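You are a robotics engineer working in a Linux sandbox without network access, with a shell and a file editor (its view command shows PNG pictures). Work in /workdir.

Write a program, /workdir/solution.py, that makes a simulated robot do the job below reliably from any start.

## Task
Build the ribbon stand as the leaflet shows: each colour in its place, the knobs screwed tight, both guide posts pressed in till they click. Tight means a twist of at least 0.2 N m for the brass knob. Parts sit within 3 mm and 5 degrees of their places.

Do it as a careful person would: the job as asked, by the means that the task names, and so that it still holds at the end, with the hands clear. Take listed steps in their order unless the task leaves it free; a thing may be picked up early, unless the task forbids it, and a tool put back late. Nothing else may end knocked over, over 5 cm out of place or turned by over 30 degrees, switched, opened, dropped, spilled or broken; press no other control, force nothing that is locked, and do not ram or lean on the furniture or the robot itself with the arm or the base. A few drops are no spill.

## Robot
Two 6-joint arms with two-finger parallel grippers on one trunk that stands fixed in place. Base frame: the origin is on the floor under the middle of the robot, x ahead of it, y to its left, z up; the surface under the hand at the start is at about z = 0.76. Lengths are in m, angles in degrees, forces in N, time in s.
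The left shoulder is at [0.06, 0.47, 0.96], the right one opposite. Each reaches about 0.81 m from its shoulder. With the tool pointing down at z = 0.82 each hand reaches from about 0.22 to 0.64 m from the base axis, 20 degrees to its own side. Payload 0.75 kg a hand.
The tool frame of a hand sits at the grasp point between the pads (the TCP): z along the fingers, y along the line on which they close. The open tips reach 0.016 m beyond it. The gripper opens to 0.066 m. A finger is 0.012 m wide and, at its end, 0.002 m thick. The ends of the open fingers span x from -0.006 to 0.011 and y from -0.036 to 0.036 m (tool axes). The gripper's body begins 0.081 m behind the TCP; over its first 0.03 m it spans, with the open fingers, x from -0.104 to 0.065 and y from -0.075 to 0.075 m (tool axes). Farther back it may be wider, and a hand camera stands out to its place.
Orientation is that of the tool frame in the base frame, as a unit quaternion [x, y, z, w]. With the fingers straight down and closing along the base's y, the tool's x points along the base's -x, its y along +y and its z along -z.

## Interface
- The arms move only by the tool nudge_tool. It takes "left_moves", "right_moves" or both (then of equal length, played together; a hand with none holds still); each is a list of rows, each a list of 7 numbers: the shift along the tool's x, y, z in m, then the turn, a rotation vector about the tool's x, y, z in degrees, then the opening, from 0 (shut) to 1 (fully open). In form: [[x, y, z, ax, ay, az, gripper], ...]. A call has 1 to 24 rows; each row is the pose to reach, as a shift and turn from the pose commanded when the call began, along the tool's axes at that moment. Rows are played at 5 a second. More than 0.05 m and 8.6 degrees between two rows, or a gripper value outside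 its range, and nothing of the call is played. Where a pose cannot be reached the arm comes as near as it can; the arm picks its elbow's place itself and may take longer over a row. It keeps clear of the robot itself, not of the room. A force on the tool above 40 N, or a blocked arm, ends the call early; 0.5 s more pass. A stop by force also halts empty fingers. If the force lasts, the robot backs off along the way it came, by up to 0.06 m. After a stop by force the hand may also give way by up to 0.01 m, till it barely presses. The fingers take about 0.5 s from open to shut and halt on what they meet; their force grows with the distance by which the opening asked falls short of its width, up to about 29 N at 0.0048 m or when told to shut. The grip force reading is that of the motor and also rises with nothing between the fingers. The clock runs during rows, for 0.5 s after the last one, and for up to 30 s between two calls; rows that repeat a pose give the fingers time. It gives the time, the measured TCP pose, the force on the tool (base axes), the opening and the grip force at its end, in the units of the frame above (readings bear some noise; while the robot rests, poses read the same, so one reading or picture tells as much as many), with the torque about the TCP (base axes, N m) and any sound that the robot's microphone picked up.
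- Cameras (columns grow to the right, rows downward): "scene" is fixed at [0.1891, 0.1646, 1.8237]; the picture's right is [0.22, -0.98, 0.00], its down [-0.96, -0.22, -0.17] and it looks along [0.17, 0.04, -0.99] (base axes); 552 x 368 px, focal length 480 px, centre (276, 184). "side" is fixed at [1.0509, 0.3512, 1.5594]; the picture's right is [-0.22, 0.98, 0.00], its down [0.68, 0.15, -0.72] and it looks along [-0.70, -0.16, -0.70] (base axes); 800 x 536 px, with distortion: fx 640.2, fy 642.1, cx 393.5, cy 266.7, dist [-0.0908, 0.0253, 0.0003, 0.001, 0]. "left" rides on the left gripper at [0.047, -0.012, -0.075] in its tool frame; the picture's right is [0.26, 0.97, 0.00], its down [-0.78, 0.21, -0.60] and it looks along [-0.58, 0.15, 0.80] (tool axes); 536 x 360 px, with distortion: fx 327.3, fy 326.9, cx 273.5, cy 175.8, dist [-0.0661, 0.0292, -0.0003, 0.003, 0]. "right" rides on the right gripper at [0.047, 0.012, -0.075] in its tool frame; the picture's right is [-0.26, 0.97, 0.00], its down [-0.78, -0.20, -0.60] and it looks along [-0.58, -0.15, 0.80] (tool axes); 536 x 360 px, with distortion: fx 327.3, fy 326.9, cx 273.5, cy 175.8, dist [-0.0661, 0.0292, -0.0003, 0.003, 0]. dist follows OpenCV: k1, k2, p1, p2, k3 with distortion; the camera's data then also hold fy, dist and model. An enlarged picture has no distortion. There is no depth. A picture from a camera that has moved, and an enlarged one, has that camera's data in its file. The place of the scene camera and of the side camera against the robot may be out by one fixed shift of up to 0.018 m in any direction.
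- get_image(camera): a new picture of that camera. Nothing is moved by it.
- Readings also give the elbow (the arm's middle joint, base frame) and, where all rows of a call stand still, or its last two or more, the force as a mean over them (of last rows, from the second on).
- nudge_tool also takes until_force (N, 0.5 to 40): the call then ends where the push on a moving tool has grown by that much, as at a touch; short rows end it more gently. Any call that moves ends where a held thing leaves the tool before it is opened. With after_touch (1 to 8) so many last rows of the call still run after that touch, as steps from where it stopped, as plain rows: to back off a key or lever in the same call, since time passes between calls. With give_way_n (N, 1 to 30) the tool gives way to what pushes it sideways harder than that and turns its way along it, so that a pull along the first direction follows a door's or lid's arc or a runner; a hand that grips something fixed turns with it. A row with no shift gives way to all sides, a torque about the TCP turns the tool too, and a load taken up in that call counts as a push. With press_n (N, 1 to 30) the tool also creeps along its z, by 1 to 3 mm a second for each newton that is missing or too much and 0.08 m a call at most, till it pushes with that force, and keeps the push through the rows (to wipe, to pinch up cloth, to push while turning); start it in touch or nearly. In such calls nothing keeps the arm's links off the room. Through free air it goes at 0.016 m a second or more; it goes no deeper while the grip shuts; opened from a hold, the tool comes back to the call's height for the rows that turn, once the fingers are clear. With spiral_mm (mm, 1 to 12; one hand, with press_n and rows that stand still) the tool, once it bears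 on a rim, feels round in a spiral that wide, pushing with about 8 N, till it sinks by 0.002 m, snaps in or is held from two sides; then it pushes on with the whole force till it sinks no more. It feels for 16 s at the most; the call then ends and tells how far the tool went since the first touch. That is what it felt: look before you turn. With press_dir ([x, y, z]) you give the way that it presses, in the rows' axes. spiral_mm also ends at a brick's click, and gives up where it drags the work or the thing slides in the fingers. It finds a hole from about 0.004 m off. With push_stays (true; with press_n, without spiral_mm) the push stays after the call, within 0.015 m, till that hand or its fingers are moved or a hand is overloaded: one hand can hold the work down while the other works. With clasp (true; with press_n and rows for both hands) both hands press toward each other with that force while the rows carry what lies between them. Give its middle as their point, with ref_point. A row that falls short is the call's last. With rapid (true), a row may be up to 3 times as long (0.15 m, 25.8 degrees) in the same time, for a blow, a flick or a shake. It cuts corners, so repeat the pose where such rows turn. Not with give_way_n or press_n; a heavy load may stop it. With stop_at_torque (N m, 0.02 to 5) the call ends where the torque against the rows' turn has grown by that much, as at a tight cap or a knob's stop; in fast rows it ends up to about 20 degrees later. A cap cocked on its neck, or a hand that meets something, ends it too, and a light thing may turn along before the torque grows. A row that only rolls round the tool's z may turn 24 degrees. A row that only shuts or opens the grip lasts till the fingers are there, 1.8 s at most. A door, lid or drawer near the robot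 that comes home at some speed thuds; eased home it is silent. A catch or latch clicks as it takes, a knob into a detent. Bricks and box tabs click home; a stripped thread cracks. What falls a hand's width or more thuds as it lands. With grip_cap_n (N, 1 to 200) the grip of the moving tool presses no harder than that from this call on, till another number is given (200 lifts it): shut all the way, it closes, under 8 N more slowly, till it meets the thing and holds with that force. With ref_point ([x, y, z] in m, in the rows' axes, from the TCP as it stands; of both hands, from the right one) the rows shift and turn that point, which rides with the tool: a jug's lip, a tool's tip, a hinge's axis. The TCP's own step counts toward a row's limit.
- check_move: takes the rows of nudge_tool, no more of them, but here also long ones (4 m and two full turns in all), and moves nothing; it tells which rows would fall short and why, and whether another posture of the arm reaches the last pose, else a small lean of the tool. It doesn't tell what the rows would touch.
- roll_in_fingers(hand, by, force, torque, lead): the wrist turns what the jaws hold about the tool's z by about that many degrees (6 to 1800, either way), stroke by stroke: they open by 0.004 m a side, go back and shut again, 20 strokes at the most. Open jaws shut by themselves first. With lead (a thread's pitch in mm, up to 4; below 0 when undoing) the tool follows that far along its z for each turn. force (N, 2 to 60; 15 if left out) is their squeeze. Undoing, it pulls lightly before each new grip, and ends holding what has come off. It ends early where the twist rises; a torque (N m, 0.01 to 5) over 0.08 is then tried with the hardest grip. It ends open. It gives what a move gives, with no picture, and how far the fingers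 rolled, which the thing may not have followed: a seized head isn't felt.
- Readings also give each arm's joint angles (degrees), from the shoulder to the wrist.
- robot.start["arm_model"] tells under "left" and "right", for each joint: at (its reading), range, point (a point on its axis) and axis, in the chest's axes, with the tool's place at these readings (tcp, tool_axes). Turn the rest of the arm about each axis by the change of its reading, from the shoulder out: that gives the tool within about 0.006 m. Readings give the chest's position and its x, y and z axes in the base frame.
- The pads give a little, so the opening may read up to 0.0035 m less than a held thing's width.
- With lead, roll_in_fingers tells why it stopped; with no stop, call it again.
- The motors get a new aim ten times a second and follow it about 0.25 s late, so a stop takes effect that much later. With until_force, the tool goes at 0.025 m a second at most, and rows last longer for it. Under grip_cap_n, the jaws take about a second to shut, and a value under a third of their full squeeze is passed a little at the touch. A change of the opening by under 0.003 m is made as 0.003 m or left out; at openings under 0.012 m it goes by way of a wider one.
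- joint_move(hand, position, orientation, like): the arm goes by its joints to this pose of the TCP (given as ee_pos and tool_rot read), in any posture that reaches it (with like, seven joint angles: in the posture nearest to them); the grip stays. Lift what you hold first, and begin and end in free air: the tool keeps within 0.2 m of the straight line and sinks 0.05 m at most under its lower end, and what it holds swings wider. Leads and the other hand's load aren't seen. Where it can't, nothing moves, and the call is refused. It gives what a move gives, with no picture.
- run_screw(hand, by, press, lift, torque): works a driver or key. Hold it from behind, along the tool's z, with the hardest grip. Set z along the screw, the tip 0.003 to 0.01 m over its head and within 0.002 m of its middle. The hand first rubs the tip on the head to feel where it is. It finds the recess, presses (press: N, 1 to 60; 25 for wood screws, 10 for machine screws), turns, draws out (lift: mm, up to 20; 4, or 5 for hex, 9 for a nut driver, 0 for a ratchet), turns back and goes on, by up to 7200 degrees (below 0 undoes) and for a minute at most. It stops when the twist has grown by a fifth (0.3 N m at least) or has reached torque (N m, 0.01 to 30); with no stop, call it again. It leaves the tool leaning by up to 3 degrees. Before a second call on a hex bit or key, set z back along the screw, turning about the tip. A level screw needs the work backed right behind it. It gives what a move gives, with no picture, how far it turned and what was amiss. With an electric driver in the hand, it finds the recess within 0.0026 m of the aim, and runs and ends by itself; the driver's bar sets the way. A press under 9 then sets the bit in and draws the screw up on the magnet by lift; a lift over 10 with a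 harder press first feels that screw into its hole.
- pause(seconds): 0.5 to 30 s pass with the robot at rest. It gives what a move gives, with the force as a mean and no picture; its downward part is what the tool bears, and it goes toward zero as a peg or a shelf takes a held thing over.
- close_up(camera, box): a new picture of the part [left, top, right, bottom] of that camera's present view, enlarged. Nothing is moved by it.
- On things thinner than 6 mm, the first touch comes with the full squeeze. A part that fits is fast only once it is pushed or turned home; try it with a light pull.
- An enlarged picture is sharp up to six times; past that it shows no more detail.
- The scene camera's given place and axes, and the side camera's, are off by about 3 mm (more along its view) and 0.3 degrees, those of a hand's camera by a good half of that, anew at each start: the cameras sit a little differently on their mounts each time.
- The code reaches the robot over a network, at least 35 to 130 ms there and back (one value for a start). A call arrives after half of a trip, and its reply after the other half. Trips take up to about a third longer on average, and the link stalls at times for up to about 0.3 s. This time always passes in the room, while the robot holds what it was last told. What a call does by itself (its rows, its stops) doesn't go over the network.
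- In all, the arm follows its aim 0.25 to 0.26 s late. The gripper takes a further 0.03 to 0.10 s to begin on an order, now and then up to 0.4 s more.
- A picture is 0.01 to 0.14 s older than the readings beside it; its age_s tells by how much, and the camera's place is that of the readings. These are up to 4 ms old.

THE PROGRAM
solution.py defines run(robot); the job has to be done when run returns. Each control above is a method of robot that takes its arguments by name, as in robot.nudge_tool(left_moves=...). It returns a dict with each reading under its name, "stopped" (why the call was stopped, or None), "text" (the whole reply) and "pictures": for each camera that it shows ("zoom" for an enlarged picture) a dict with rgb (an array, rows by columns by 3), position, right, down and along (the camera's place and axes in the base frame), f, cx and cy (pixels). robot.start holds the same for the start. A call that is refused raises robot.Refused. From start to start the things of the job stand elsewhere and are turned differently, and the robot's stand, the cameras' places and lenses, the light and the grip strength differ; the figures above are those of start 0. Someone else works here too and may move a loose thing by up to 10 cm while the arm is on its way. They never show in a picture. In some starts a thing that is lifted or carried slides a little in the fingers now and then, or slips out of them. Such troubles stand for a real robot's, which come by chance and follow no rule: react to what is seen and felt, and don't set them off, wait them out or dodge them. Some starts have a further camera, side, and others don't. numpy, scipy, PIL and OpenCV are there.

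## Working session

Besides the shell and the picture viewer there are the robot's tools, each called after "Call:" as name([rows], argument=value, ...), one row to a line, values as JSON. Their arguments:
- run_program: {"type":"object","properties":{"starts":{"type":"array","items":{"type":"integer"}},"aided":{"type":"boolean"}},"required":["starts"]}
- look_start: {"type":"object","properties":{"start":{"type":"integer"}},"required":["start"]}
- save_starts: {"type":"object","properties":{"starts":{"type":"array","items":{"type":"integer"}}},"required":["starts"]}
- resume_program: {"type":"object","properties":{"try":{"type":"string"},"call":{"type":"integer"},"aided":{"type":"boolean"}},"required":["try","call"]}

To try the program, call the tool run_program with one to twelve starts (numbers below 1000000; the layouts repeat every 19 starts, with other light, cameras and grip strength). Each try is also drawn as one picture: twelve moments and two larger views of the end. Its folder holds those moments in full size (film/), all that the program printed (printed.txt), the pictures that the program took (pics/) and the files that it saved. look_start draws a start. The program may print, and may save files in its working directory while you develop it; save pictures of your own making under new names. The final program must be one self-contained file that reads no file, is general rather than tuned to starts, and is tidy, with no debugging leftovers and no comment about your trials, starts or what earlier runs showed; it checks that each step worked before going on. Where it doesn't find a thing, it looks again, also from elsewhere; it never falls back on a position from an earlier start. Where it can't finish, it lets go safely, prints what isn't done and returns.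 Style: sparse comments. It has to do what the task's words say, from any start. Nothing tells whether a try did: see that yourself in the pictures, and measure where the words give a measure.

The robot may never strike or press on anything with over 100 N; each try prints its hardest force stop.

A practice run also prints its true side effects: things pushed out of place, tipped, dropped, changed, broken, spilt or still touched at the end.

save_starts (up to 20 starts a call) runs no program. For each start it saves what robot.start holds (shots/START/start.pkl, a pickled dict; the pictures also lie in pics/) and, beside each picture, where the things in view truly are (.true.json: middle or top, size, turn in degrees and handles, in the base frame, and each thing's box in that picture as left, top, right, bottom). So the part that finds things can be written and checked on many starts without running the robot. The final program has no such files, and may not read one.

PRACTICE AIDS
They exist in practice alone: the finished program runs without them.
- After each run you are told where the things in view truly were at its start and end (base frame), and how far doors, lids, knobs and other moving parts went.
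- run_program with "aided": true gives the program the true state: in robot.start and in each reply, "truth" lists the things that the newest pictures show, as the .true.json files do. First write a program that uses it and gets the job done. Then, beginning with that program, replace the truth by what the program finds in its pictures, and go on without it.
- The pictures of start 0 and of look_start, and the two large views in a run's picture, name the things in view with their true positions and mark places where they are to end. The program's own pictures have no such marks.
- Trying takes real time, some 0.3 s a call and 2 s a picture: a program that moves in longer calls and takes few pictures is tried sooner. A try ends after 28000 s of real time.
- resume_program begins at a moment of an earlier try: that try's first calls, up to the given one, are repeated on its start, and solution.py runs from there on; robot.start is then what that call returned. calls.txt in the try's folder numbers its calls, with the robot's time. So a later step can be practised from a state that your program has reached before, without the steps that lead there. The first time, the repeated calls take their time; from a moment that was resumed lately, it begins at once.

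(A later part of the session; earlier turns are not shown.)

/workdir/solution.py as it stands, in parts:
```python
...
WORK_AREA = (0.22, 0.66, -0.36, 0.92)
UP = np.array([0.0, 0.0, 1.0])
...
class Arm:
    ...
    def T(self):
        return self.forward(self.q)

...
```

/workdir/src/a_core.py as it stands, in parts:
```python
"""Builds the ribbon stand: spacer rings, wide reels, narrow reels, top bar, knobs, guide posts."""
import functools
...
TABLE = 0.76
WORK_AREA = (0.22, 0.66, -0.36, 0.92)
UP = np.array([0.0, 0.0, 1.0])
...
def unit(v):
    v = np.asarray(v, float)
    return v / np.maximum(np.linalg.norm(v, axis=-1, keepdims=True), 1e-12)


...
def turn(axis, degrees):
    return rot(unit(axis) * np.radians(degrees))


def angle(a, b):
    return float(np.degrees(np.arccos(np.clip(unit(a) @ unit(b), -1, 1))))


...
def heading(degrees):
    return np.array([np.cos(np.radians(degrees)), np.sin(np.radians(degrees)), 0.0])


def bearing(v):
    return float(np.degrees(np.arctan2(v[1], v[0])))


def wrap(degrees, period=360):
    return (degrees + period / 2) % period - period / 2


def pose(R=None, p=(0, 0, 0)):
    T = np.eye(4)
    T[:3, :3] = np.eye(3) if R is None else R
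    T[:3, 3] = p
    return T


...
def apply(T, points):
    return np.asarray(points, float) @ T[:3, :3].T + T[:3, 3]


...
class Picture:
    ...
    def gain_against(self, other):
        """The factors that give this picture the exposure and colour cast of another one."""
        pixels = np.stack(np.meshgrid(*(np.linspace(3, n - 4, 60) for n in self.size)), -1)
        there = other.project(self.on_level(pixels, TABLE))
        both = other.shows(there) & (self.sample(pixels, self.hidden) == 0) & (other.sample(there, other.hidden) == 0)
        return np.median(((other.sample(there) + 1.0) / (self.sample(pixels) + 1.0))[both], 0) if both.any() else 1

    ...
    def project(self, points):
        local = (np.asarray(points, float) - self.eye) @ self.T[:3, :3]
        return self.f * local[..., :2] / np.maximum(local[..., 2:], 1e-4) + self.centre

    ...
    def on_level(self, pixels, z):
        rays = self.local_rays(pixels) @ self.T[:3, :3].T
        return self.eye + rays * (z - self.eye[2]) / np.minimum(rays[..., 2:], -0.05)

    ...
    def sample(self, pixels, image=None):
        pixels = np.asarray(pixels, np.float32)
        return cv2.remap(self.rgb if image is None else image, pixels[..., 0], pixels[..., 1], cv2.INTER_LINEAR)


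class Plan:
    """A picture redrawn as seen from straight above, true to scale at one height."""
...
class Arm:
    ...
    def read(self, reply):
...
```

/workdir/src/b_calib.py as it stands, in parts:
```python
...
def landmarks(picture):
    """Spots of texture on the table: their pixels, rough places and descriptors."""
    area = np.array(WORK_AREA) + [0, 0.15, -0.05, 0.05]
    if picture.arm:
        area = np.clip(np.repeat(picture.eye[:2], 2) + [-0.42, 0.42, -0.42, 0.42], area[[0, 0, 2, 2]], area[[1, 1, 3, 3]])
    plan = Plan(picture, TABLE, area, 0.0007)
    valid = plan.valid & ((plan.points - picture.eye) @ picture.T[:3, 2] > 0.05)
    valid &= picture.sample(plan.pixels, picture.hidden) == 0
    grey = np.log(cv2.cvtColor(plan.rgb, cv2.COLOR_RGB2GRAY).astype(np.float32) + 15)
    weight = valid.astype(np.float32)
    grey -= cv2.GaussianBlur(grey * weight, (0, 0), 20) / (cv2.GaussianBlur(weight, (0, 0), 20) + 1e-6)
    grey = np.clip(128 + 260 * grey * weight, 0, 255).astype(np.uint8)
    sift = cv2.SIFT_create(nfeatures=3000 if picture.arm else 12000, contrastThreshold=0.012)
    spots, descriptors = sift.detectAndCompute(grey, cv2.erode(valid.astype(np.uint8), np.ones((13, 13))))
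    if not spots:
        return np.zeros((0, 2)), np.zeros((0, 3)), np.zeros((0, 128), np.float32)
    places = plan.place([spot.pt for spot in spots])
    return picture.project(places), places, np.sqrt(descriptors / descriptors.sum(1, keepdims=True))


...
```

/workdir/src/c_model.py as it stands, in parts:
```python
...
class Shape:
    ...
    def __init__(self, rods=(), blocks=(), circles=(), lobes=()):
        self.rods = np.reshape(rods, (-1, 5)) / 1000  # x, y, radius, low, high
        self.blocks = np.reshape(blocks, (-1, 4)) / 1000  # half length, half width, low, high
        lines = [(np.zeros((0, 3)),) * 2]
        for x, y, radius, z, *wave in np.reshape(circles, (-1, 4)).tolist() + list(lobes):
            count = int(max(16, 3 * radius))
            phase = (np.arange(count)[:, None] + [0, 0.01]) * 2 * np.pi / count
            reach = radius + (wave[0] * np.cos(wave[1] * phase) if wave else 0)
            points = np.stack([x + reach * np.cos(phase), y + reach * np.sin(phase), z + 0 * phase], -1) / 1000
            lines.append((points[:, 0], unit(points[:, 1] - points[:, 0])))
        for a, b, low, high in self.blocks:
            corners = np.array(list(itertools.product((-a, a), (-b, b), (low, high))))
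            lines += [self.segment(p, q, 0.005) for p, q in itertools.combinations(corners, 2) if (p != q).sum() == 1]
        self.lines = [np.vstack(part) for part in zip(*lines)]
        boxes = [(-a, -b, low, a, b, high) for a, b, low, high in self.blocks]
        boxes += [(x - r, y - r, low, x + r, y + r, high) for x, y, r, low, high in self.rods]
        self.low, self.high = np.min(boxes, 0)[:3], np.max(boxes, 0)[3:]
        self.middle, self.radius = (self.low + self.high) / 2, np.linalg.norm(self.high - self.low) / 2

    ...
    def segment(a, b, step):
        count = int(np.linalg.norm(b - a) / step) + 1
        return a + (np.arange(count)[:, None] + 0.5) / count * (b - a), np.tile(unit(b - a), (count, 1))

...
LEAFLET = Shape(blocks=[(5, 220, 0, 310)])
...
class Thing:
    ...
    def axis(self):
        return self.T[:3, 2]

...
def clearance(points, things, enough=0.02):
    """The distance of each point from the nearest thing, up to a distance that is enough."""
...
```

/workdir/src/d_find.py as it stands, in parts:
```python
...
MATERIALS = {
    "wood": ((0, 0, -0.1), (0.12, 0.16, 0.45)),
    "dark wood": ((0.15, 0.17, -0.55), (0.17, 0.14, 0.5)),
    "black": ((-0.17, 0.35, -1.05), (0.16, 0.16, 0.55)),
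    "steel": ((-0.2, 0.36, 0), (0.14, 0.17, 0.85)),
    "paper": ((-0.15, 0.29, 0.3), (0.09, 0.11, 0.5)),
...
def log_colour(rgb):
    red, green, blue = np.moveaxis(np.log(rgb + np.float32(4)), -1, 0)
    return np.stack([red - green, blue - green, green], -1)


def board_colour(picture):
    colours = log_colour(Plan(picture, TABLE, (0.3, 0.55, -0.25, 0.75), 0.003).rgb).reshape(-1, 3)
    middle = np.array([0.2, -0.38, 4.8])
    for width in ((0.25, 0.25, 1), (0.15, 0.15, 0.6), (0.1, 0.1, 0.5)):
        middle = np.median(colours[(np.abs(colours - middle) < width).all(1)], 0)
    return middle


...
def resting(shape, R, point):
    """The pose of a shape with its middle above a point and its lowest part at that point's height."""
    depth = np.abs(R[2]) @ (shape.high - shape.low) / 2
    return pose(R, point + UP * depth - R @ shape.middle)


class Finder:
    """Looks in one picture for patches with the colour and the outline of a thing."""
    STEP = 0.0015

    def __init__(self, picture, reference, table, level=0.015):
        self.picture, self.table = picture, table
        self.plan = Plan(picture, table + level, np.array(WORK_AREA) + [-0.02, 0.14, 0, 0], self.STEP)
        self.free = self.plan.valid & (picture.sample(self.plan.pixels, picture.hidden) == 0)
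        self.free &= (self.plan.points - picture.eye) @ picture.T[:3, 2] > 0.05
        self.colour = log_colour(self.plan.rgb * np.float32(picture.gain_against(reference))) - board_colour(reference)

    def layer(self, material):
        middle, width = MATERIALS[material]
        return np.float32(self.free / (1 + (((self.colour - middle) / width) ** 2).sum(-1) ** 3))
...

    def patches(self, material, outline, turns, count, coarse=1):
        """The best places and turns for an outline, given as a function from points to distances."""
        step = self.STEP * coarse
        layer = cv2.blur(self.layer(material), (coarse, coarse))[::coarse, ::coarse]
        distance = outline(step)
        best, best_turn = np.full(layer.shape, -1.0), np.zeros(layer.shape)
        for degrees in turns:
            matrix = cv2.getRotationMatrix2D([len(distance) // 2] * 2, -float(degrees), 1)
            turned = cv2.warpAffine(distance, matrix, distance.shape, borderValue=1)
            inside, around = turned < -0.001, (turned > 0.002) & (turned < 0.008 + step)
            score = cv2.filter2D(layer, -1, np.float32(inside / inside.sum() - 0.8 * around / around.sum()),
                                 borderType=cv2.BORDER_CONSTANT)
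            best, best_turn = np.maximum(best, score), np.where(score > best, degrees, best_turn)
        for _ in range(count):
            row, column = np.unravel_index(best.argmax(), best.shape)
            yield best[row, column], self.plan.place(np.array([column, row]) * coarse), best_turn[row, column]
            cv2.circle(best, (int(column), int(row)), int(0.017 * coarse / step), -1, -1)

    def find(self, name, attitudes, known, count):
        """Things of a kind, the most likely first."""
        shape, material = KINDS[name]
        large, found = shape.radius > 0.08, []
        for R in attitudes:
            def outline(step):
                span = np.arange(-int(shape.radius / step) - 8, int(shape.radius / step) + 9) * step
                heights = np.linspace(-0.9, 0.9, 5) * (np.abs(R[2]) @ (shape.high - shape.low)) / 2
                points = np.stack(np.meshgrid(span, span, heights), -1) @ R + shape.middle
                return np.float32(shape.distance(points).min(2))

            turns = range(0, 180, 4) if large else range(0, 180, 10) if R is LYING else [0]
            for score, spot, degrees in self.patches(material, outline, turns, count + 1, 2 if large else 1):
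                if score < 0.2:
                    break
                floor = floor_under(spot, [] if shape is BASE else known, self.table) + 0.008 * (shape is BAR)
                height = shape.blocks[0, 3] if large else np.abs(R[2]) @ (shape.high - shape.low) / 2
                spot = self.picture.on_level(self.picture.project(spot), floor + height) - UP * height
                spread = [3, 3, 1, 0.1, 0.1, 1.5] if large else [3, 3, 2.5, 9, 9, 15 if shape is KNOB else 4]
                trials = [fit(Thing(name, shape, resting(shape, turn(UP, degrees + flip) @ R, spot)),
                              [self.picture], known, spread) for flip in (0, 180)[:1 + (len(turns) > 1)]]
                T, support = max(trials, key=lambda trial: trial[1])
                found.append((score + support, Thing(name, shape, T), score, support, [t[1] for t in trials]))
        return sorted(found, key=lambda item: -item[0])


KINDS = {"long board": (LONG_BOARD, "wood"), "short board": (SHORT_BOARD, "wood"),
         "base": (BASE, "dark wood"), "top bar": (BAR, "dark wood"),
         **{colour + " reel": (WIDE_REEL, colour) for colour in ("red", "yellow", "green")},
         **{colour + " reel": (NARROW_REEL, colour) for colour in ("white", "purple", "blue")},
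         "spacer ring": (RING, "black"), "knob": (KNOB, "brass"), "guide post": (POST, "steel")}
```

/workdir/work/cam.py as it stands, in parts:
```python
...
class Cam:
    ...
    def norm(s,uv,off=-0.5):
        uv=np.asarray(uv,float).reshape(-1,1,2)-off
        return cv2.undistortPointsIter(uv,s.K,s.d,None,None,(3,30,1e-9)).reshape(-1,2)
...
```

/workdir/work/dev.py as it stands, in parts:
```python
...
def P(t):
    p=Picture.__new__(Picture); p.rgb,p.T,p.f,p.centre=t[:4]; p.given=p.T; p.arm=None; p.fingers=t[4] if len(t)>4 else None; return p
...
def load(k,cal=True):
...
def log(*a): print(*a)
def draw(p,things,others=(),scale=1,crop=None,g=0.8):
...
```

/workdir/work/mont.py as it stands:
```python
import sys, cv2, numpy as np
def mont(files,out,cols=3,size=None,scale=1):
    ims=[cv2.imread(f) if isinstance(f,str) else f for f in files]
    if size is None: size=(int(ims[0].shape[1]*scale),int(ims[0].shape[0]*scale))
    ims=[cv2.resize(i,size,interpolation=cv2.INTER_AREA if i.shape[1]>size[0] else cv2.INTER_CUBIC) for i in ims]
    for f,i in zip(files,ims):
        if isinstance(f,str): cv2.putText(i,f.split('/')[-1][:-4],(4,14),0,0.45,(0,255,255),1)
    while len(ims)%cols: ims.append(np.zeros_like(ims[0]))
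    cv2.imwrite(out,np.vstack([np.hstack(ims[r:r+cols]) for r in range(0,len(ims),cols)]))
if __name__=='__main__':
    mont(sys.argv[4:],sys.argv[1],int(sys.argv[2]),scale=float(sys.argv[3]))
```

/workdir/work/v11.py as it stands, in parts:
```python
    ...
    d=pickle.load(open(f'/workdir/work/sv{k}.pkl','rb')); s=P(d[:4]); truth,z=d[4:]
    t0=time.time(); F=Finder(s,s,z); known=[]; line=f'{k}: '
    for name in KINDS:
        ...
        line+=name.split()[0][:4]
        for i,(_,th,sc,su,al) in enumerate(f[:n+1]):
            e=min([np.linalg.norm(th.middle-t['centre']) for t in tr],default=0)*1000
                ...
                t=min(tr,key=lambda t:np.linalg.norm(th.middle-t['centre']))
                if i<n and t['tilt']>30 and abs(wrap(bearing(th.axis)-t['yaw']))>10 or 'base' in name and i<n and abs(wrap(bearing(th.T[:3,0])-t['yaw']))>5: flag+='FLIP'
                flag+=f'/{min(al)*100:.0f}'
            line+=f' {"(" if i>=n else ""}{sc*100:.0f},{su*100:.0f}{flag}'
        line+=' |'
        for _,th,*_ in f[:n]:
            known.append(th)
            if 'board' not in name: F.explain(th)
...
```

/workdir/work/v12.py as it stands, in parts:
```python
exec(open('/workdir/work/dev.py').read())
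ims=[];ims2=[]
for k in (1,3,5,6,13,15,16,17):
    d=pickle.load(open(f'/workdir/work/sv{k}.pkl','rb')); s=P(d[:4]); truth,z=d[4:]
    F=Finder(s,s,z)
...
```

View /workdir/work/a.png

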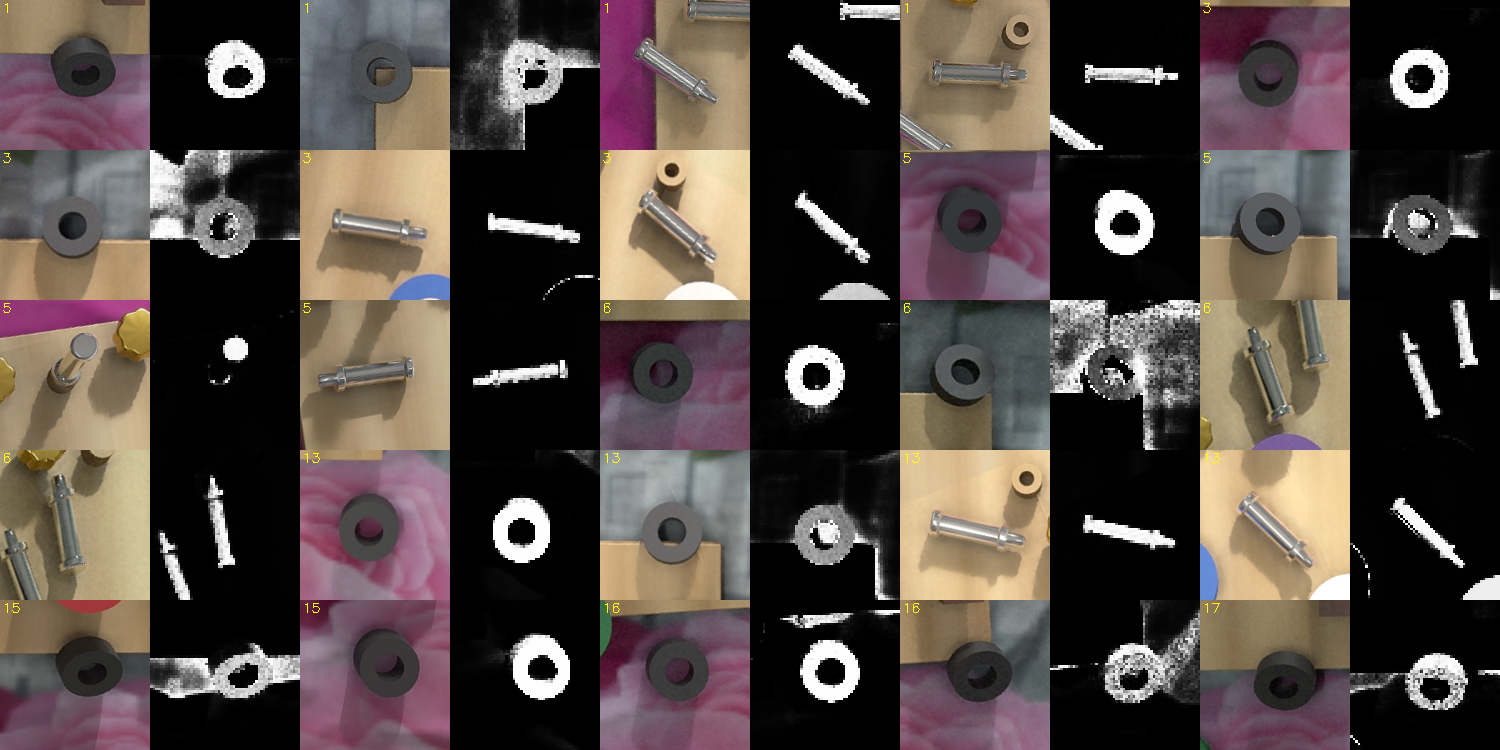

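```bash
cd /workdir; cat > /tmp/x.py <<'EOF'
s=open('/workdir/src/d_find.py').read()
s=s.replace('"black": ((-0.17, 0.35, -1.05), (0.16, 0.16, 0.55))','"black": ((-0.17, 0.35, -0.95), (0.16, 0.16, 0.75))')
s=s.replace('"dark wood": ((0.15, 0.17, -0.55), (0.17, 0.14, 0.5))','"dark wood": ((0.1, 0.19, -0.45), (0.24, 0.16, 0.6))')
s=s.replace('''class Finder:''','''def grain(image, blur, faint):
    """The direction of an image's steps at each pixel, as the cosine and sine of twice its angle."""
    across, down = (np.atleast_3d(cv2.Scharr(image, cv2.CV_32F, k, 1 - k, scale=1 / 32)) for k in (1, 0))
    parts = np.stack([across ** 2 - down ** 2, 2 * across * down, across ** 2 + down ** 2], -1).sum(2)
    parts = cv2.GaussianBlur(parts, (0, 0), blur)
    return parts[..., :2] / (parts[..., 2:] + faint ** 2)


class Finder:''')
s=s.replace('''board_colour(reference)

''','''board_colour(reference)
        self.grain = grain(np.log(self.plan.rgb + np.float32(20)), 1.2, 0.07)

''')
a=s.index("        layer = cv2.blur"); b=s.index("            best, best_turn = np.maximum")
s=s[:a]+'''        layers = np.dstack([self.layer(material), self.grain * self.free[..., None]])
        layers = cv2.split(np.ascontiguousarray(cv2.blur(layers, (coarse, coarse))[::coarse, ::coarse]))
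        distance = outline(step)
        best, best_turn = np.full(layers[0].shape, -1.0), np.zeros(layers[0].shape)
        for degrees in turns:
            matrix = cv2.getRotationMatrix2D([len(distance) // 2] * 2, -float(degrees), 1)
            turned = cv2.warpAffine(distance, matrix, distance.shape, borderMode=cv2.BORDER_REPLICATE)
            inside, rim, around = ((turned > low) & (turned <= high) for low, high in
                                   ((-1, -0.001), (-0.002, 0.002), (0.002, 0.008 + step)))
            kernels = np.dstack([inside / inside.sum() - 0.4 * around / around.sum(),
                                 grain(turned, 0.5, 1e-5) * rim[..., None] / rim.sum()])
            score = sum(cv2.filter2D(layer, -1, kernel, borderType=cv2.BORDER_CONSTANT)
                        for layer, kernel in zip(layers, cv2.split(np.float32(kernels)))) / 2
'''+s[b:]
s=s.replace('turns, count + 1, 2 if','turns, count + 2, 2 if')
open('/workdir/src/d_find.py','w').write(s)
EOF
python3 /tmp/x.py; sed -i 's/e>10/e>16/' work/v11.py
export OMP_NUM_THREADS=1 OPENBLAS_NUM_THREADS=1; (python3 work/v11.py 0 2 4 6 8 10 12 14 16 18 > work/c0.txt 2>&1 & python3 work/v11.py 1 3 5 7 9 11 13 15 17 > work/c1.txt 2>&1; wait); cat work/c0.txt work/c1.txt | sed 's/|red.*|spac/|spac/; s/long.*|base/base/'; cat work/c?.txt | grep -o '|red.*|spac' | grep '!'
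```

```text
0: base 83,78/35 (60,25/22 |top 70,83 (59,52 |spac 79,90 80,86 73,84 (40,20 |knob 78,76 71,76 73,53 (59,29 |guid 56,62/41 61,35!FLIP/27 (59,34/32 | 8.9
2: base 79,80/37 (56,29/27 |top 54,85 (48,55 |spac 79,87 73,85 74,82 (45,27 |knob 76,77 73,79 80,70 (54,30 |guid 55,67/47 59,35!FLIP/31 (57,36/32 | 9.9
4: base 85,73/38 (59,29/28 |top 60,79 (55,51 |spac 81,79 80,79 81,78 (51,25 |knob 78,73 72,78 74,75 (53,28 |guid 56,33!/33 58,28!FLIP/28 (53,29/29 | 8.9
6: base 75,70/31 (55,24/23 |top 70,81 (63,53 |spac 79,81 75,85 57,78 (48,34 |knob 75,73 62,76 64,62 (54,40 |guid 58,31!FLIP/29 54,35!FLIP/35 (54,34/30 | 10.1
8: base 81,82/43 (58,32/31 |top 73,88 (61,54 |spac 79,89 79,88 79,86 (42,13 |knob 83,69 73,79 72,73 (50,37 |guid 60,37!FLIP/33 56,40!FLIP/28 (54,37/37 | 9.6
10: base 82,78/39 (58,27/26 |top 57,75 (49,47 |spac 79,84 75,83 74,82 (45,17 |knob 72,76 76,62 71,62 (52,30 |guid 55,34!FLIP/29 57,31!FLIP/29 (53,34/34 | 9.9
12: base 72,81/52 (48,36/36 |top 76,78 (63,48 |spac 78,89 67,83 58,80 (53,27 |knob 78,77 75,74 78,63 (49,31 |guid 59,40!FLIP/35 54,37!FLIP/37 (54,35/28 | 9.3
14: base 80,74/37 (58,29/26 |top 62,78 (54,50 |spac 81,81 81,80 73,84 (52,22 |knob 79,78 75,79 79,62 (53,34 |guid 52,42!/41 53,35!FLIP/35 (56,32/31 | 9.7
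16: base 81,69/30 (57,25/22 |top 68,83 (62,54 |spac 81,85 74,79 67,84 (49,29 |knob 69,79 65,79 71,72 (54,34 |guid 54,41!FLIP/41 56,33!FLIP/32 (57,30/28 | 9.7
18: base 79,73/39 (53,28/25 |top 77,65 (71,44 |spac 80,75 76,75 72,73 (62,22 |knob 79,74 77,52 77,49 (59,41 |guid 54,41!FLIP/37 52,37!FLIP/31 (53,32/30 | 9.0
1: base 83,70/39 (56,27/25 |top 66,86 (60,53 |spac 79,84 78,50 51,61 (35,16 |knob 77,80 77,80 80,69 (67,36 |guid 67,72!FLIP/72 57,38!FLIP/36 (52,35/35 | 9.1
3: base 84,79/38 (61,26/25 |top 56,55 (52,41 |spac 76,81 80,70 56,55 (58,24 |knob 78,76 77,73 79,59 (53,28 |guid 55,40!FLIP/39 57,33!FLIP/28 (59,28/25 | 9.0
5: base 81,74/38 (60,27/27 |top 64,85 (55,54 |spac 80,83 66,81 71,75 (58,24 |knob 73,76 79,67 68,67 (50,27 |guid 76,52/52 59,30!FLIP/30 (55,30/29 | 9.0
7: base 84,63/31 (66,23/21 |top 74,79 (65,52 |spac 82,75 75,79 77,77 (49,26 |knob 76,76 78,71 78,49 (61,36 |guid 55,32!FLIP/27 53,29!FLIP/29 (53,26/26 | 9.7
9: base 85,68/30 (59,21/20 |top 73,76 (64,53 |spac 80,79 81,77 81,75 (52,27 |knob 77,74 76,74 70,63 (66,35 |guid 58,30!FLIP/30 55,33!FLIP/26 (59,27/26 | 10.7
11: base 81,64/37 (58,25/18 |top 75,77 (66,52 |spac 82,73 78,76 74,73 (41,25 |knob 79,76 78,72 76,56 (62,35 |guid 55,42!/41 53,35!/35 (52,31/25 | 10.1
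13: base 86,79/43 (62,28/28 |top 69,75 (58,48 |spac 81,83 75,76 68,69 (58,25 |knob 76,76 77,71 76,66 (51,28 |guid 57,46!FLIP/38 60,30!FLIP/25 (57,31/30 | 10.4
15: base 77,76/32 (57,22/22 |top 59,83 (54,56 |spac 79,85 75,79 57,87 (44,20 |knob 77,80 76,72 76,71 (51,25 |guid 56,35!FLIP/35 62,28!FLIP/21 (52,34/34 | 10.3
17: base 77,76/43 (53,24/24 |top 70,57 (60,44 |spac 80,81 69,78 70,51 (45,24 |knob 81,72 77,68 80,60 (51,31 |guid 59,57FLIP/43 57,37!FLIP/33 (50,37/37 | 9.7
|red 67,86 (52,87 |yell 66,86 (45,86 |gree 64,89 (55,88 |whit 50,93! (79,58 |purp 66,87 (37,59 |blue 38,59! (23,21 |spac
|red 67,74 (44,79 |yell 72,78 (58,26 |gree 63,74 (56,74 |whit 52,90! (88,54 |purp 74,89 (44,54 |blue 44,54! (20,19 |spac
```

```bash
cd /workdir; cat > /tmp/x.py <<'EOF'
s=open('/workdir/src/d_find.py').read()
a=s.index('class Finder:'); b=s.index('    def patches')
s=s[:a]+'''class Finder:
    """Looks in one picture for patches with the colour and the outline of a thing."""
    STEP = 0.0015

    def __init__(self, picture, reference, table, area=np.add(WORK_AREA, [-0.02, 0.14, 0, 0])):
        self.picture, self.table, self.layers = picture, table, {}
        self.plan = Plan(picture, table + 0.015, area, self.STEP)
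        self.free = self.plan.valid & (picture.sample(self.plan.pixels, picture.hidden) == 0)
        self.free &= (self.plan.points - picture.eye) @ picture.T[:3, 2] > 0.05
        self.colour = log_colour(self.plan.rgb * np.float32(picture.gain_against(reference))) - board_colour(reference)
        self.grain = grain(np.log(self.plan.rgb + np.float32(20)), 1.2, 0.07)

    def layer(self, material):
        if material not in self.layers:
            middle, width = MATERIALS[material]
            self.layers[material] = 1 / (1 + (((self.colour - middle) / width) ** 2).sum(-1) ** 3)
            if material == "steel":
                glint = cv2.GaussianBlur(cv2.Laplacian(np.float32(self.colour), -1) ** 2, (0, 0), 1.5).sum(-1)
                self.layers[material] *= glint / (glint + 0.08)
        return np.float32(self.free * self.layers[material])

    def distances(self, thing):
        """How near the line of sight of each pixel passes a thing."""
        corners = apply(thing.T, list(itertools.product(*zip(thing.shape.low, thing.shape.high))))
        spots = self.picture.on_level(self.picture.project(corners), self.plan.z)
        near = ((self.plan.points > spots.min(0) - 0.006) & (self.plan.points < spots.max(0) + 0.006)).all(-1)
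        rays = unit(self.picture.eye - self.plan.points[near])
        heights = np.arange(corners[:, 2].min() + 0.001, corners[:, 2].max(), 0.002) - self.plan.z
        sight = self.plan.points[near][:, None] + rays[:, None] * (heights / rays[:, 2:])[..., None]
        result = np.ones(near.shape)
        result[near] = clearance(sight, [thing]).min(1)
        return result

    def explain(self, thing):
        self.free &= self.distances(thing) > 0.002

    def cover(self, thing):
        """The share of a thing's outline that has its colour."""
        inside = self.distances(thing) < 0
        return float(self.layer(KINDS[thing.name][1])[inside].sum() / max(inside.sum(), 1))

'''+s[b:]
a=s.index("                trials = [fit("); b=s.index("KINDS = ")
s=s[:a]+'''                for flip in (0, 180)[:1 + (len(turns) > 1)]:
                    thing = Thing(name, shape, resting(shape, turn(UP, degrees + flip) @ R, spot))
                    thing.T, support = fit(thing, [self.picture], known, spread)
                    found.append((support * self.cover(thing) ** 0.5, thing, support, self.cover(thing)))
        chosen = []
        for merit, thing, *dbg in sorted(found, key=lambda item: -item[0]):
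            if all(np.linalg.norm(thing.middle - other.middle) > 0.016 for _, other, *_ in chosen):
                chosen.append((merit, thing, *dbg))
        return chosen


'''+s[b:]
open('/workdir/src/d_find.py','w').write(s)
s=open('/workdir/work/v11.py').read()
s=s.replace('(_,th,sc,su,al)','(m,th,su,co)').replace("                flag+=f'/{min(al)*100:.0f}'\n",'').replace('{sc*100:.0f},{su*100:.0f}{flag}','{m*100:.0f}{flag}')
open('/workdir/work/v11.py','w').write(s)
EOF
python3 /tmp/x.py
export OMP_NUM_THREADS=1 OPENBLAS_NUM_THREADS=1; (python3 work/v11.py 0 2 4 6 8 10 12 14 16 18 > work/c0.txt 2>&1 & python3 work/v11.py 1 3 5 7 9 11 13 15 17 > work/c1.txt 2>&1; wait); cat work/c0.txt work/c1.txt
```

```text
0: long 59 (34 |shor 56 (28 |base 74 (23 |top 64 (37 |red 72 (2 |yell 70 (23 |gree 73 (3 |whit 65 (33 |purp 78 (3 |blue 76 (8 |spac 73 72 69 (17 |knob 70 69 48 (27 |guid 28!FLIP 27!FLIP (24 | 17.3
2: long 55 (33 |shor 56 (25 |base 71 (25 |top 53 (33 |red 71 (1 |yell 64 (23 |gree 74 (3 |whit 60 (32 |purp 54 (7 |blue 77 (12 |spac 72 72 67 (19 |knob 70 68 65 (27 |guid 47 28!FLIP (25 | 18.1
4: long 57 (36 |shor 45 (25 |base 69 (26 |top 59 (36 |red 62 (1 |yell 71 (23 |gree 65 (3 |whit 58 (31 |purp 72 (2 |blue 72 |spac 67 67 66 (19 |knob 70 68 66 (26 |guid 40!FLIP 32FLIP (30 | 17.1
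6: long 60 (35 |shor 45 (31 |base 59 (19 |top 66 (41 |red 70 (2 |yell 69 (19 |gree 66 (3 |whit 57 (28 |purp 66 (3 |blue 63 (18 |spac 71 66 63 (27 |knob 65 52 51 (33 |guid 29!FLIP 27!FLIP (27 | 16.5
8: long 59 (34 |shor 56 (25 |base 76 (29 |top 72 (41 |red 69 (2 |yell 71 (24 |gree 73 (3 |whit 65 (30 |purp 77 (2 |blue 77 (9 |spac 74 73 71 (12 |knob 70 65 59 (35 |guid 47 34!FLIP (32 | 16.3
10: long 64 (34 |shor 47 (28 |base 73 (25 |top 53 (31 |red 74 (2 |yell 71 (25 |gree 73 (3 |whit 64 (28 |purp 75 (11 |blue 77 (14 |spac 71 71 70 (15 |knob 67 57 54 (28 |guid 32!FLIP 25!FLIP (24 | 16.4
12: long 52 (28 |shor 57 (29 |base 63 (26 |top 74 (43 |red 65 (1 |yell 72 (27 |gree 72 (2 |whit 58 (33 |purp 77 (2 |blue 79 |spac 75 72 69 (22 |knob 68 67 58 (28 |guid 35 34!FLIP (34 | 17.4
14: long 50 (30 |shor 49 (24 |base 69 (25 |top 53 (31 |red 50 (1 |yell 62 (23 |gree 73 (2 |whit 57 (32 |purp 72 (12 |blue 75 |spac 68 67 67 (20 |knob 72 69 57 (30 |guid 41!FLIP 25!FLIP (25 | 17.1
16: long 63 (34 |shor 51 (21 |base 64 (22 |top 66 (40 |red 71 (1 |yell 67 (21 |gree 74 (3 |whit 57 (29 |purp 70 (2 |blue 70 (12 |spac 71 67 66 (23 |knob 70 67 61 (29 |guid 31FLIP 27!FLIP (26 | 15.9
18: long 49 (29 |shor 46 (23 |base 63 (22 |top 58 (38 |red 58 (1 |yell 59 (21 |gree 60 (2 |whit 41 (17 |purp 61 (2 |blue 65 |spac 63 62 59 (22 |knob 69 47 43 (38 |guid 37FLIP 34!FLIP (33 | 15.2
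1: long 59 (24 |shor 48 (27 |base 66 (24 |top 66 (40 |red 71 (1 |yell 71 (23 |gree 71 (3 |whit 66 (31 |purp 77 (12 |blue 72 (9 |spac 70 55 40 (13 |knob 73 70 63 (31 |guid 60!FLIP 45 (29 | 18.3
3: long 54 (31 |shor 44 (22 |base 76 (23 |top 49 (31 |red 64 (1 |yell 63 (23 |gree 66 (2 |whit 57 (29 |purp 68 (2 |blue 69 (11 |spac 65 60 49 (19 |knob 70 65 55 (26 |guid 41!FLIP 39!FLIP (35 | 16.7
5: long 50 (30 |shor 43 (25 |base 69 (24 |top 59 (35 |red 73 (1 |yell 68 (21 |gree 77 (3 |whit 60 (33 |purp 74 (12 |blue 76 |spac 71 70 64 (23 |knob 69 60 59 (23 |guid 36 29!FLIP (25 | 16.9
7: long 65 (34 |shor 46 (28 |base 58 (20 |top 66 (40 |red 65 (1 |yell 67 (17 |gree 63 (3 |whit 55 (29 |purp 70 (13 |blue 67 |spac 71 66 62 (21 |knob 67 63 45 (33 |guid 23!FLIP 22!FLIP (21 | 15.4
9: long 59 (32 |shor 43 (25 |base 62 (18 |top 61 (38 |red 62 (1 |yell 63 (18 |gree 66 (2 |whit 52 (30 |purp 60 (8 |blue 70 (12 |spac 68 62 62 (21 |knob 67 66 57 (34 |guid 41FLIP 29!FLIP (26 | 17.8
11: long 66 (32 |shor 47 (35 |base 59 (21 |top 66 (41 |red 65 (1 |yell 67 (17 |gree 58 (2 |whit 45 (27 |purp 64 (9 |blue 61 (9 |spac 70 64 61 (23 |knob 69 64 50 (30 |guid 38!FLIP 36! (29 | 17.3
13: long 59 (37 |shor 54 (29 |base 75 (25 |top 72 (43 |red 63 (1 |yell 67 (20 |gree 66 (2 |whit 56 (30 |purp 76 (2 |blue 71 |spac 70 65 65 (21 |knob 70 67 59 (26 |guid 37!FLIP 33!FLIP (32 | 16.7
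15: long 53 (26 |shor 51 (25 |base 66 (18 |top 52 (33 |red 69 (1 |yell 70 (19 |gree 77 (3 |whit 51 (31 |purp 69 (2 |blue 77 |spac 72 67 62 (18 |knob 69 65 63 (24 |guid 29!FLIP 27!FLIP (26 | 17.7
17: long 48 (30 |shor 51 (22 |base 65 (19 |top 54 (31 |red 60 (1 |yell 65 (24 |gree 63 (2 |whit 51 (32 |purp 74 (2 |blue 75 |spac 68 66 38 (18 |knob 63 61 56 (28 |guid 39FLIP 35FLIP (32 | 15.4
```

```bash
cd /workdir; cat > work/v13.py <<'EOF'
exec(open('/workdir/work/dev.py').read())
ims=[]
for k in map(int,sys.argv[1:]):
    d=pickle.load(open(f'/workdir/work/sv{k}.pkl','rb')); s=P(d[:4]); truth,z=d[4:]
    F=Finder(s,s,z,(0.22,0.6,-0.3,0.75)); known=[F.find('short board',[UPRIGHT],[],0)[0][1]]
    f=F.find('guide post',[UPRIGHT,LYING],known,2)
    for m,th,su,co in f[:4]:
        im=cv2.resize(draw(s,[th],scale=260,crop=0.04),(260,260)); cv2.putText(im,f'{k} {su:.2f} {co:.2f} z{th.middle[2]-z:.3f} {th.axis[2]:.1f}',(2,12),0,.45,(0,255,255)); ims.append(im)
mont(ims,'/workdir/work/a.png',6)
EOF
python3 work/v13.py 0 1 3 7 9 17
```

```text
(no output)
```

View /workdir/work/a.png

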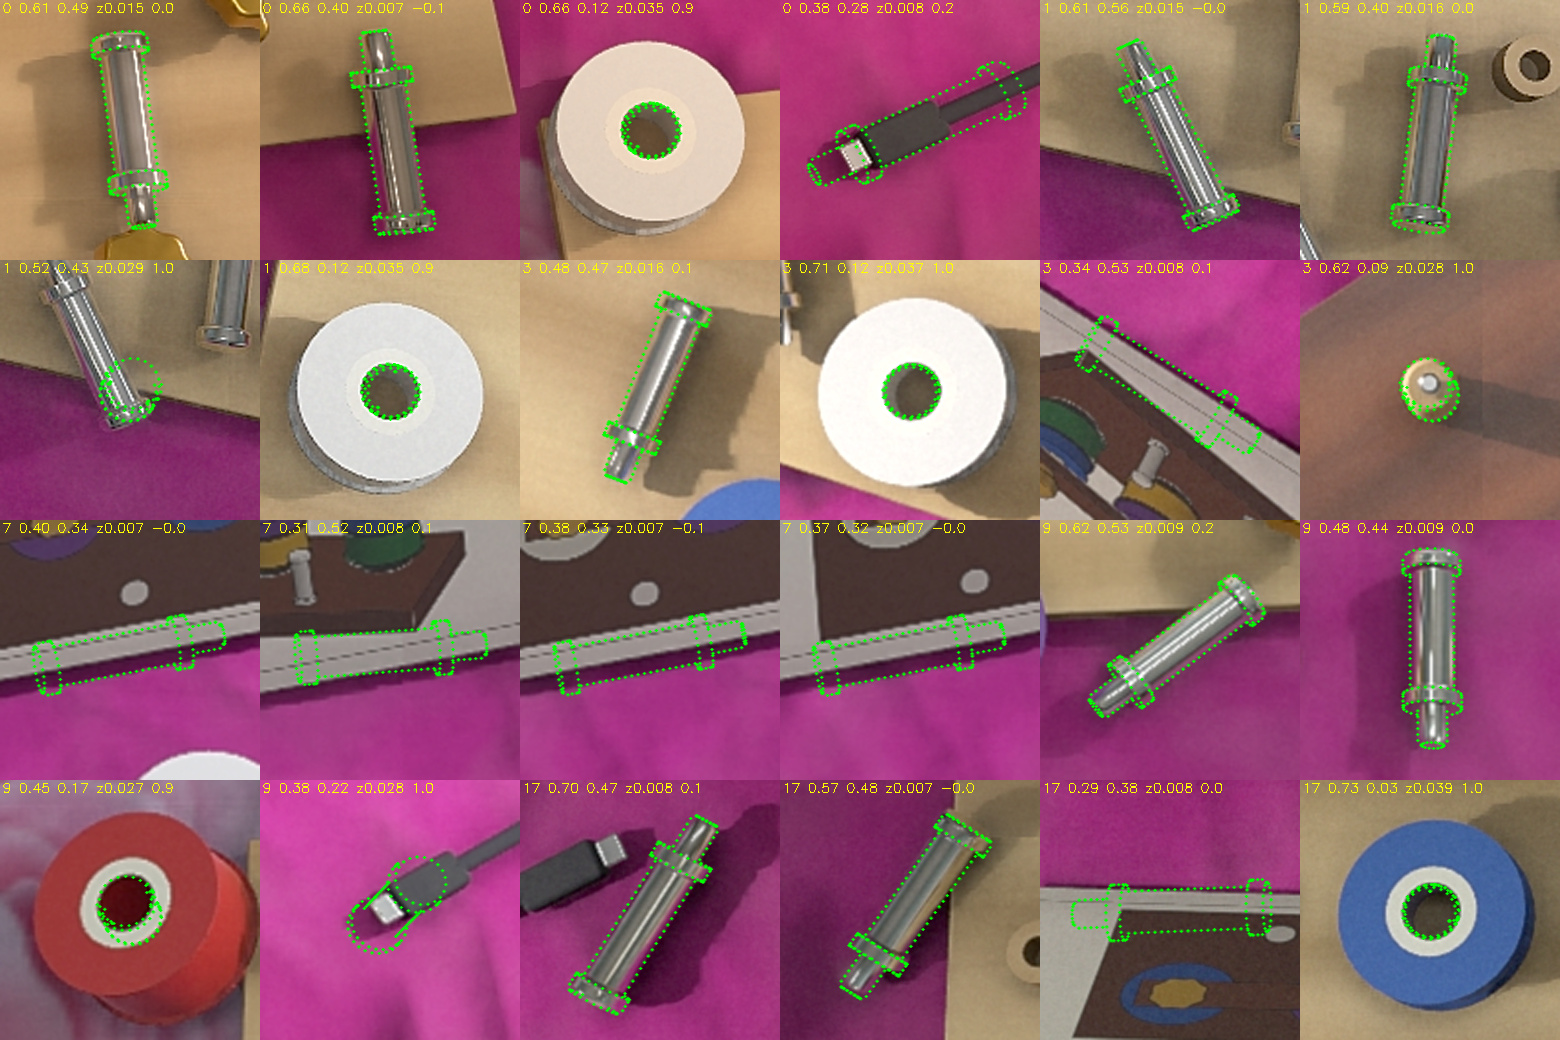

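```bash
cd /workdir; cat > /tmp/x.py <<'EOF'
s=open('/workdir/src/c_model.py').read()
a=s.index("        for a, b, low, high in self.blocks:\n            corners"); b=s.index("        self.middle, self.radius")
s=s[:a]+'''        self.hulls = [np.array(list(itertools.product((-a, a), (-b, b), ends))) for a, b, *ends in self.blocks]
        for corners in self.hulls:
            lines += [self.segment(p, q, 0.005) for p, q in itertools.combinations(corners, 2) if (p != q).sum() == 1]
        self.lines = [np.vstack(part) for part in zip(*lines)]
        self.hulls += [np.array([[x, y, z] + r * heading(k) for z in ends for k in range(0, 360, 15)])
                       for x, y, r, *ends in self.rods]
        self.points = np.vstack(self.hulls)
        self.low, self.high = self.points.min(0), self.points.max(0)
'''+s[b:]
open('/workdir/src/c_model.py','w').write(s)
s=open('/workdir/src/d_find.py').read()
a=s.index("    def distances"); b=s.index("    def patches")
s=s[:a]+'''    def silhouette(self, thing):
        mask = np.zeros(self.free.shape, np.uint8)
        for hull in thing.shape.hulls:
            spots = self.picture.on_level(self.picture.project(apply(thing.T, hull)), self.plan.z)
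            pixels = np.int32(16 * (spots[:, :2] - self.plan.origin) / self.STEP)
            cv2.fillConvexPoly(mask, cv2.convexHull(pixels), 1, shift=4)
        return mask

    def explain(self, thing):
        """Takes the pixels that show a known thing out of the search."""
        self.free &= cv2.dilate(self.silhouette(thing), np.ones((3, 3))) == 0

    def cover(self, thing):
        """The share of a thing's silhouette that has its colour."""
        inside = self.silhouette(thing) > 0
        return float(self.layer(KINDS[thing.name][1])[inside].sum() / max(inside.sum(), 1))

    def leaflet(self):
        """The leaflet, by the white strip along its foot."""
        def outline(step):
            x, y = np.meshgrid(*[np.arange(-80, 81) * step] * 2)
            return np.float32(np.maximum(np.abs(x) - 0.006, np.abs(y) - 0.215))

        score, spot, degrees = next(self.patches("paper", outline, np.arange(-24, 25, 1.5), 1, 2))
        foot = self.picture.on_level(self.picture.project(spot), self.table + 0.005)
        self.dbg = score
        return Thing("leaflet", LEAFLET, pose(turn(UP, degrees) @ turn([0, 1, 0], 30), foot))

'''+s[b:]
s=s.replace("np.add(WORK_AREA, [-0.02, 0.14, 0, 0])","WORK_AREA").replace("count + 2, 2 if","count + (1 if large else 2), 2 if")
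s=s.replace('''    depth = np.abs(R[2]) @ (shape.high - shape.low) / 2
    return pose(R, point + UP * depth - R @ shape.middle)''','''    return pose(R, point - R @ shape.middle - UP * ((shape.points - shape.middle) @ R[2]).min())''')
open('/workdir/src/d_find.py','w').write(s)
s=open('/workdir/src/a_core.py').read()
s=s.replace("WORK_AREA = (0.22, 0.66, -0.36, 0.92)","WORK_AREA = (0.2, 0.74, -0.38, 0.94)")
open('/workdir/src/a_core.py','w').write(s)
s=open('/workdir/src/b_calib.py').read()
s=s.replace("[0, 0.15, -0.05, 0.05]","[0.02, 0.05, 0, 0]")
open('/workdir/src/b_calib.py','w').write(s)
s=open('/workdir/work/v11.py').read()
s=s.replace("line=f'{k}: '","lf=F.leaflet(); F.explain(lf); line=f'{k}: {F.dbg:.2f} '; allt=[lf]").replace("known.append(th)","known.append(th); allt.append(th)")
s=s.replace("if i<n and t['tilt']>30 and abs(wrap(bearing(th.axis)-t['yaw']))>10 or","if i<n and t['tilt']>30 and abs(wrap(bearing(th.axis)-t['yaw'],180))>10 or")
s+='''
    pickle.dump([(t.name,t.T) for t in allt],open(f'/workdir/work/world{k}.pkl','wb'))
    im=draw(s,allt); pl=Plan(P((im,*d[1:4])),0.775,(0.22,0.72,-0.32,0.88),0.0014); cv2.imwrite(f'/workdir/work/w{k}.png',np.rot90(pl.rgb,1)[:, ::-1])
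'''
open('/workdir/work/v11.py','w').write(s)
EOF
python3 /tmp/x.py
export OMP_NUM_THREADS=1 OPENBLAS_NUM_THREADS=1; (python3 work/v11.py 0 2 4 6 8 10 12 14 16 18 > work/c0.txt 2>&1 & python3 work/v11.py 1 3 5 7 9 11 13 15 17 > work/c1.txt 2>&1; wait); cat work/c0.txt work/c1.txt | sed 's/|red.*|knob/|knob/'; cat work/c?.txt | grep -o '|red.*|knob' | grep '!'
```

```text
0: 0.71 long 58 (34 |shor 55 (23 |base 74 (22 |top 62 (36 |knob 67 67 46 (26 |guid 40 39 (20 | 9.4
2: 0.68 long 55 (28 |shor 55 (25 |base 71 (20 |top 52 (32 |knob 68 65 56 (27 |guid 44 36FLIP (26 | 10.1
4: 0.68 long 57 (36 |shor 44 (22 |base 68 (25 |top 56 (34 |knob 67 66 63 (25 |guid 31FLIP 29FLIP (18 | 9.4
6: 0.66 long 59 (34 |shor 44 (24 |base 59 (18 |top 64 (40 |knob 64 53 49 (33 |guid 37 29 (18 | 9.5
8: 0.69 long 58 (33 |shor 55 (21 |base 75 (24 |top 70 (40 |knob 68 63 58 (30 |guid 44 25!FLIP (16 | 9.3
10: 0.69 long 63 (25 |shor 46 (27 |base 72 (23 |top 52 (17 |knob 62 54 54 (30 |guid 34 32 (20 | 8.9
12: 0.60 long 52 (28 |shor 56 (29 |base 62 (25 |top 72 (39 |knob 66 64 53 (26 |guid 31 31!FLIP (27 | 9.1
14: 0.68 long 50 (24 |shor 48 (24 |base 69 (25 |top 52 (31 |knob 69 66 62 (29 |guid 40 32 (25 | 8.7
16: 0.68 long 62 (34 |shor 50 (20 |base 63 (21 |top 65 (39 |knob 66 65 59 (29 |guid 37FLIP 34FLIP (18 | 9.3
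18: 0.61 long 49 (28 |shor 45 (23 |base 63 (19 |top 57 (37 |knob 66 44 43 (36 |guid 34FLIP 28!FLIP (24 | 9.4
1: 0.63 long 58 (24 |shor 48 (27 |base 66 (22 |top 65 (37 |knob 70 66 61 (31 |guid 54!FLIP 42 (35 | 9.6
3: 0.64 long 53 (30 |shor 43 (21 |base 75 (22 |top 48 (25 |knob 66 58 51 (25 |guid 35 31 (23 | 9.1
5: 0.71 long 50 (28 |shor 43 (23 |base 68 (23 |top 57 (34 |knob 65 58 58 (20 |guid 32 24 (23 | 8.8
7: 0.66 long 64 (30 |shor 46 (19 |base 58 (19 |top 64 (39 |knob 65 60 44 (32 |guid 27 27 (16 | 9.0
9: 0.71 long 58 (25 |shor 43 (18 |base 62 (18 |top 59 (38 |knob 64 63 54 (32 |guid 42FLIP 30FLIP (28 | 9.8
11: 0.66 long 66 (24 |shor 46 (34 |base 59 (19 |top 64 (40 |knob 66 62 46 (30 |guid 28 26 (16 | 9.1
13: 0.65 long 59 (27 |shor 54 (21 |base 75 (25 |top 71 (37 |knob 67 63 62 (26 |guid 39 32 (23 | 9.5
15: 0.72 long 53 (20 |shor 50 (25 |base 65 (20 |top 52 (33 |knob 65 63 61 (27 |guid 42FLIP 38FLIP (21 | 9.5
17: 0.61 long 47 (27 |shor 51 (22 |base 65 (19 |top 53 (31 |knob 61 60 55 (26 |guid 45FLIP 36FLIP (21 | 9.6
```

```bash
cd /workdir; cat > work/v13.py <<'EOF'
exec(open('/workdir/work/dev.py').read())
ims=[]
for k in map(int,sys.argv[1:]):
    d=pickle.load(open(f'/workdir/work/sv{k}.pkl','rb')); s=P(d[:4]); truth,z=d[4:]
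    F=Finder(s,s,z); known=[Thing(n,KINDS[n][0] if n in KINDS else LEAFLET,T) for n,T in pickle.load(open(f'/workdir/work/world{k}.pkl','rb')) if 'post' not in n]
    for t in known:
        if 'board' not in t.name: F.explain(t)
    f=F.find('guide post',[UPRIGHT,LYING],known,2)
    for m,th,su,co in f[:3]:
        im=cv2.resize(draw(s,[th],scale=180,crop=0.038),(180,180)); cv2.putText(im,f'{k} {su:.2f} {co:.2f} {th.axis[2]:.1f}',(2,12),0,.45,(0,255,255)); ims.append(im)
mont(ims,'/workdir/work/a.png',9)
EOF
python3 work/v13.py 1 2 4 5 6 7 8 9 11 12 14 16 18 10 15
```

```text
(no output)
```

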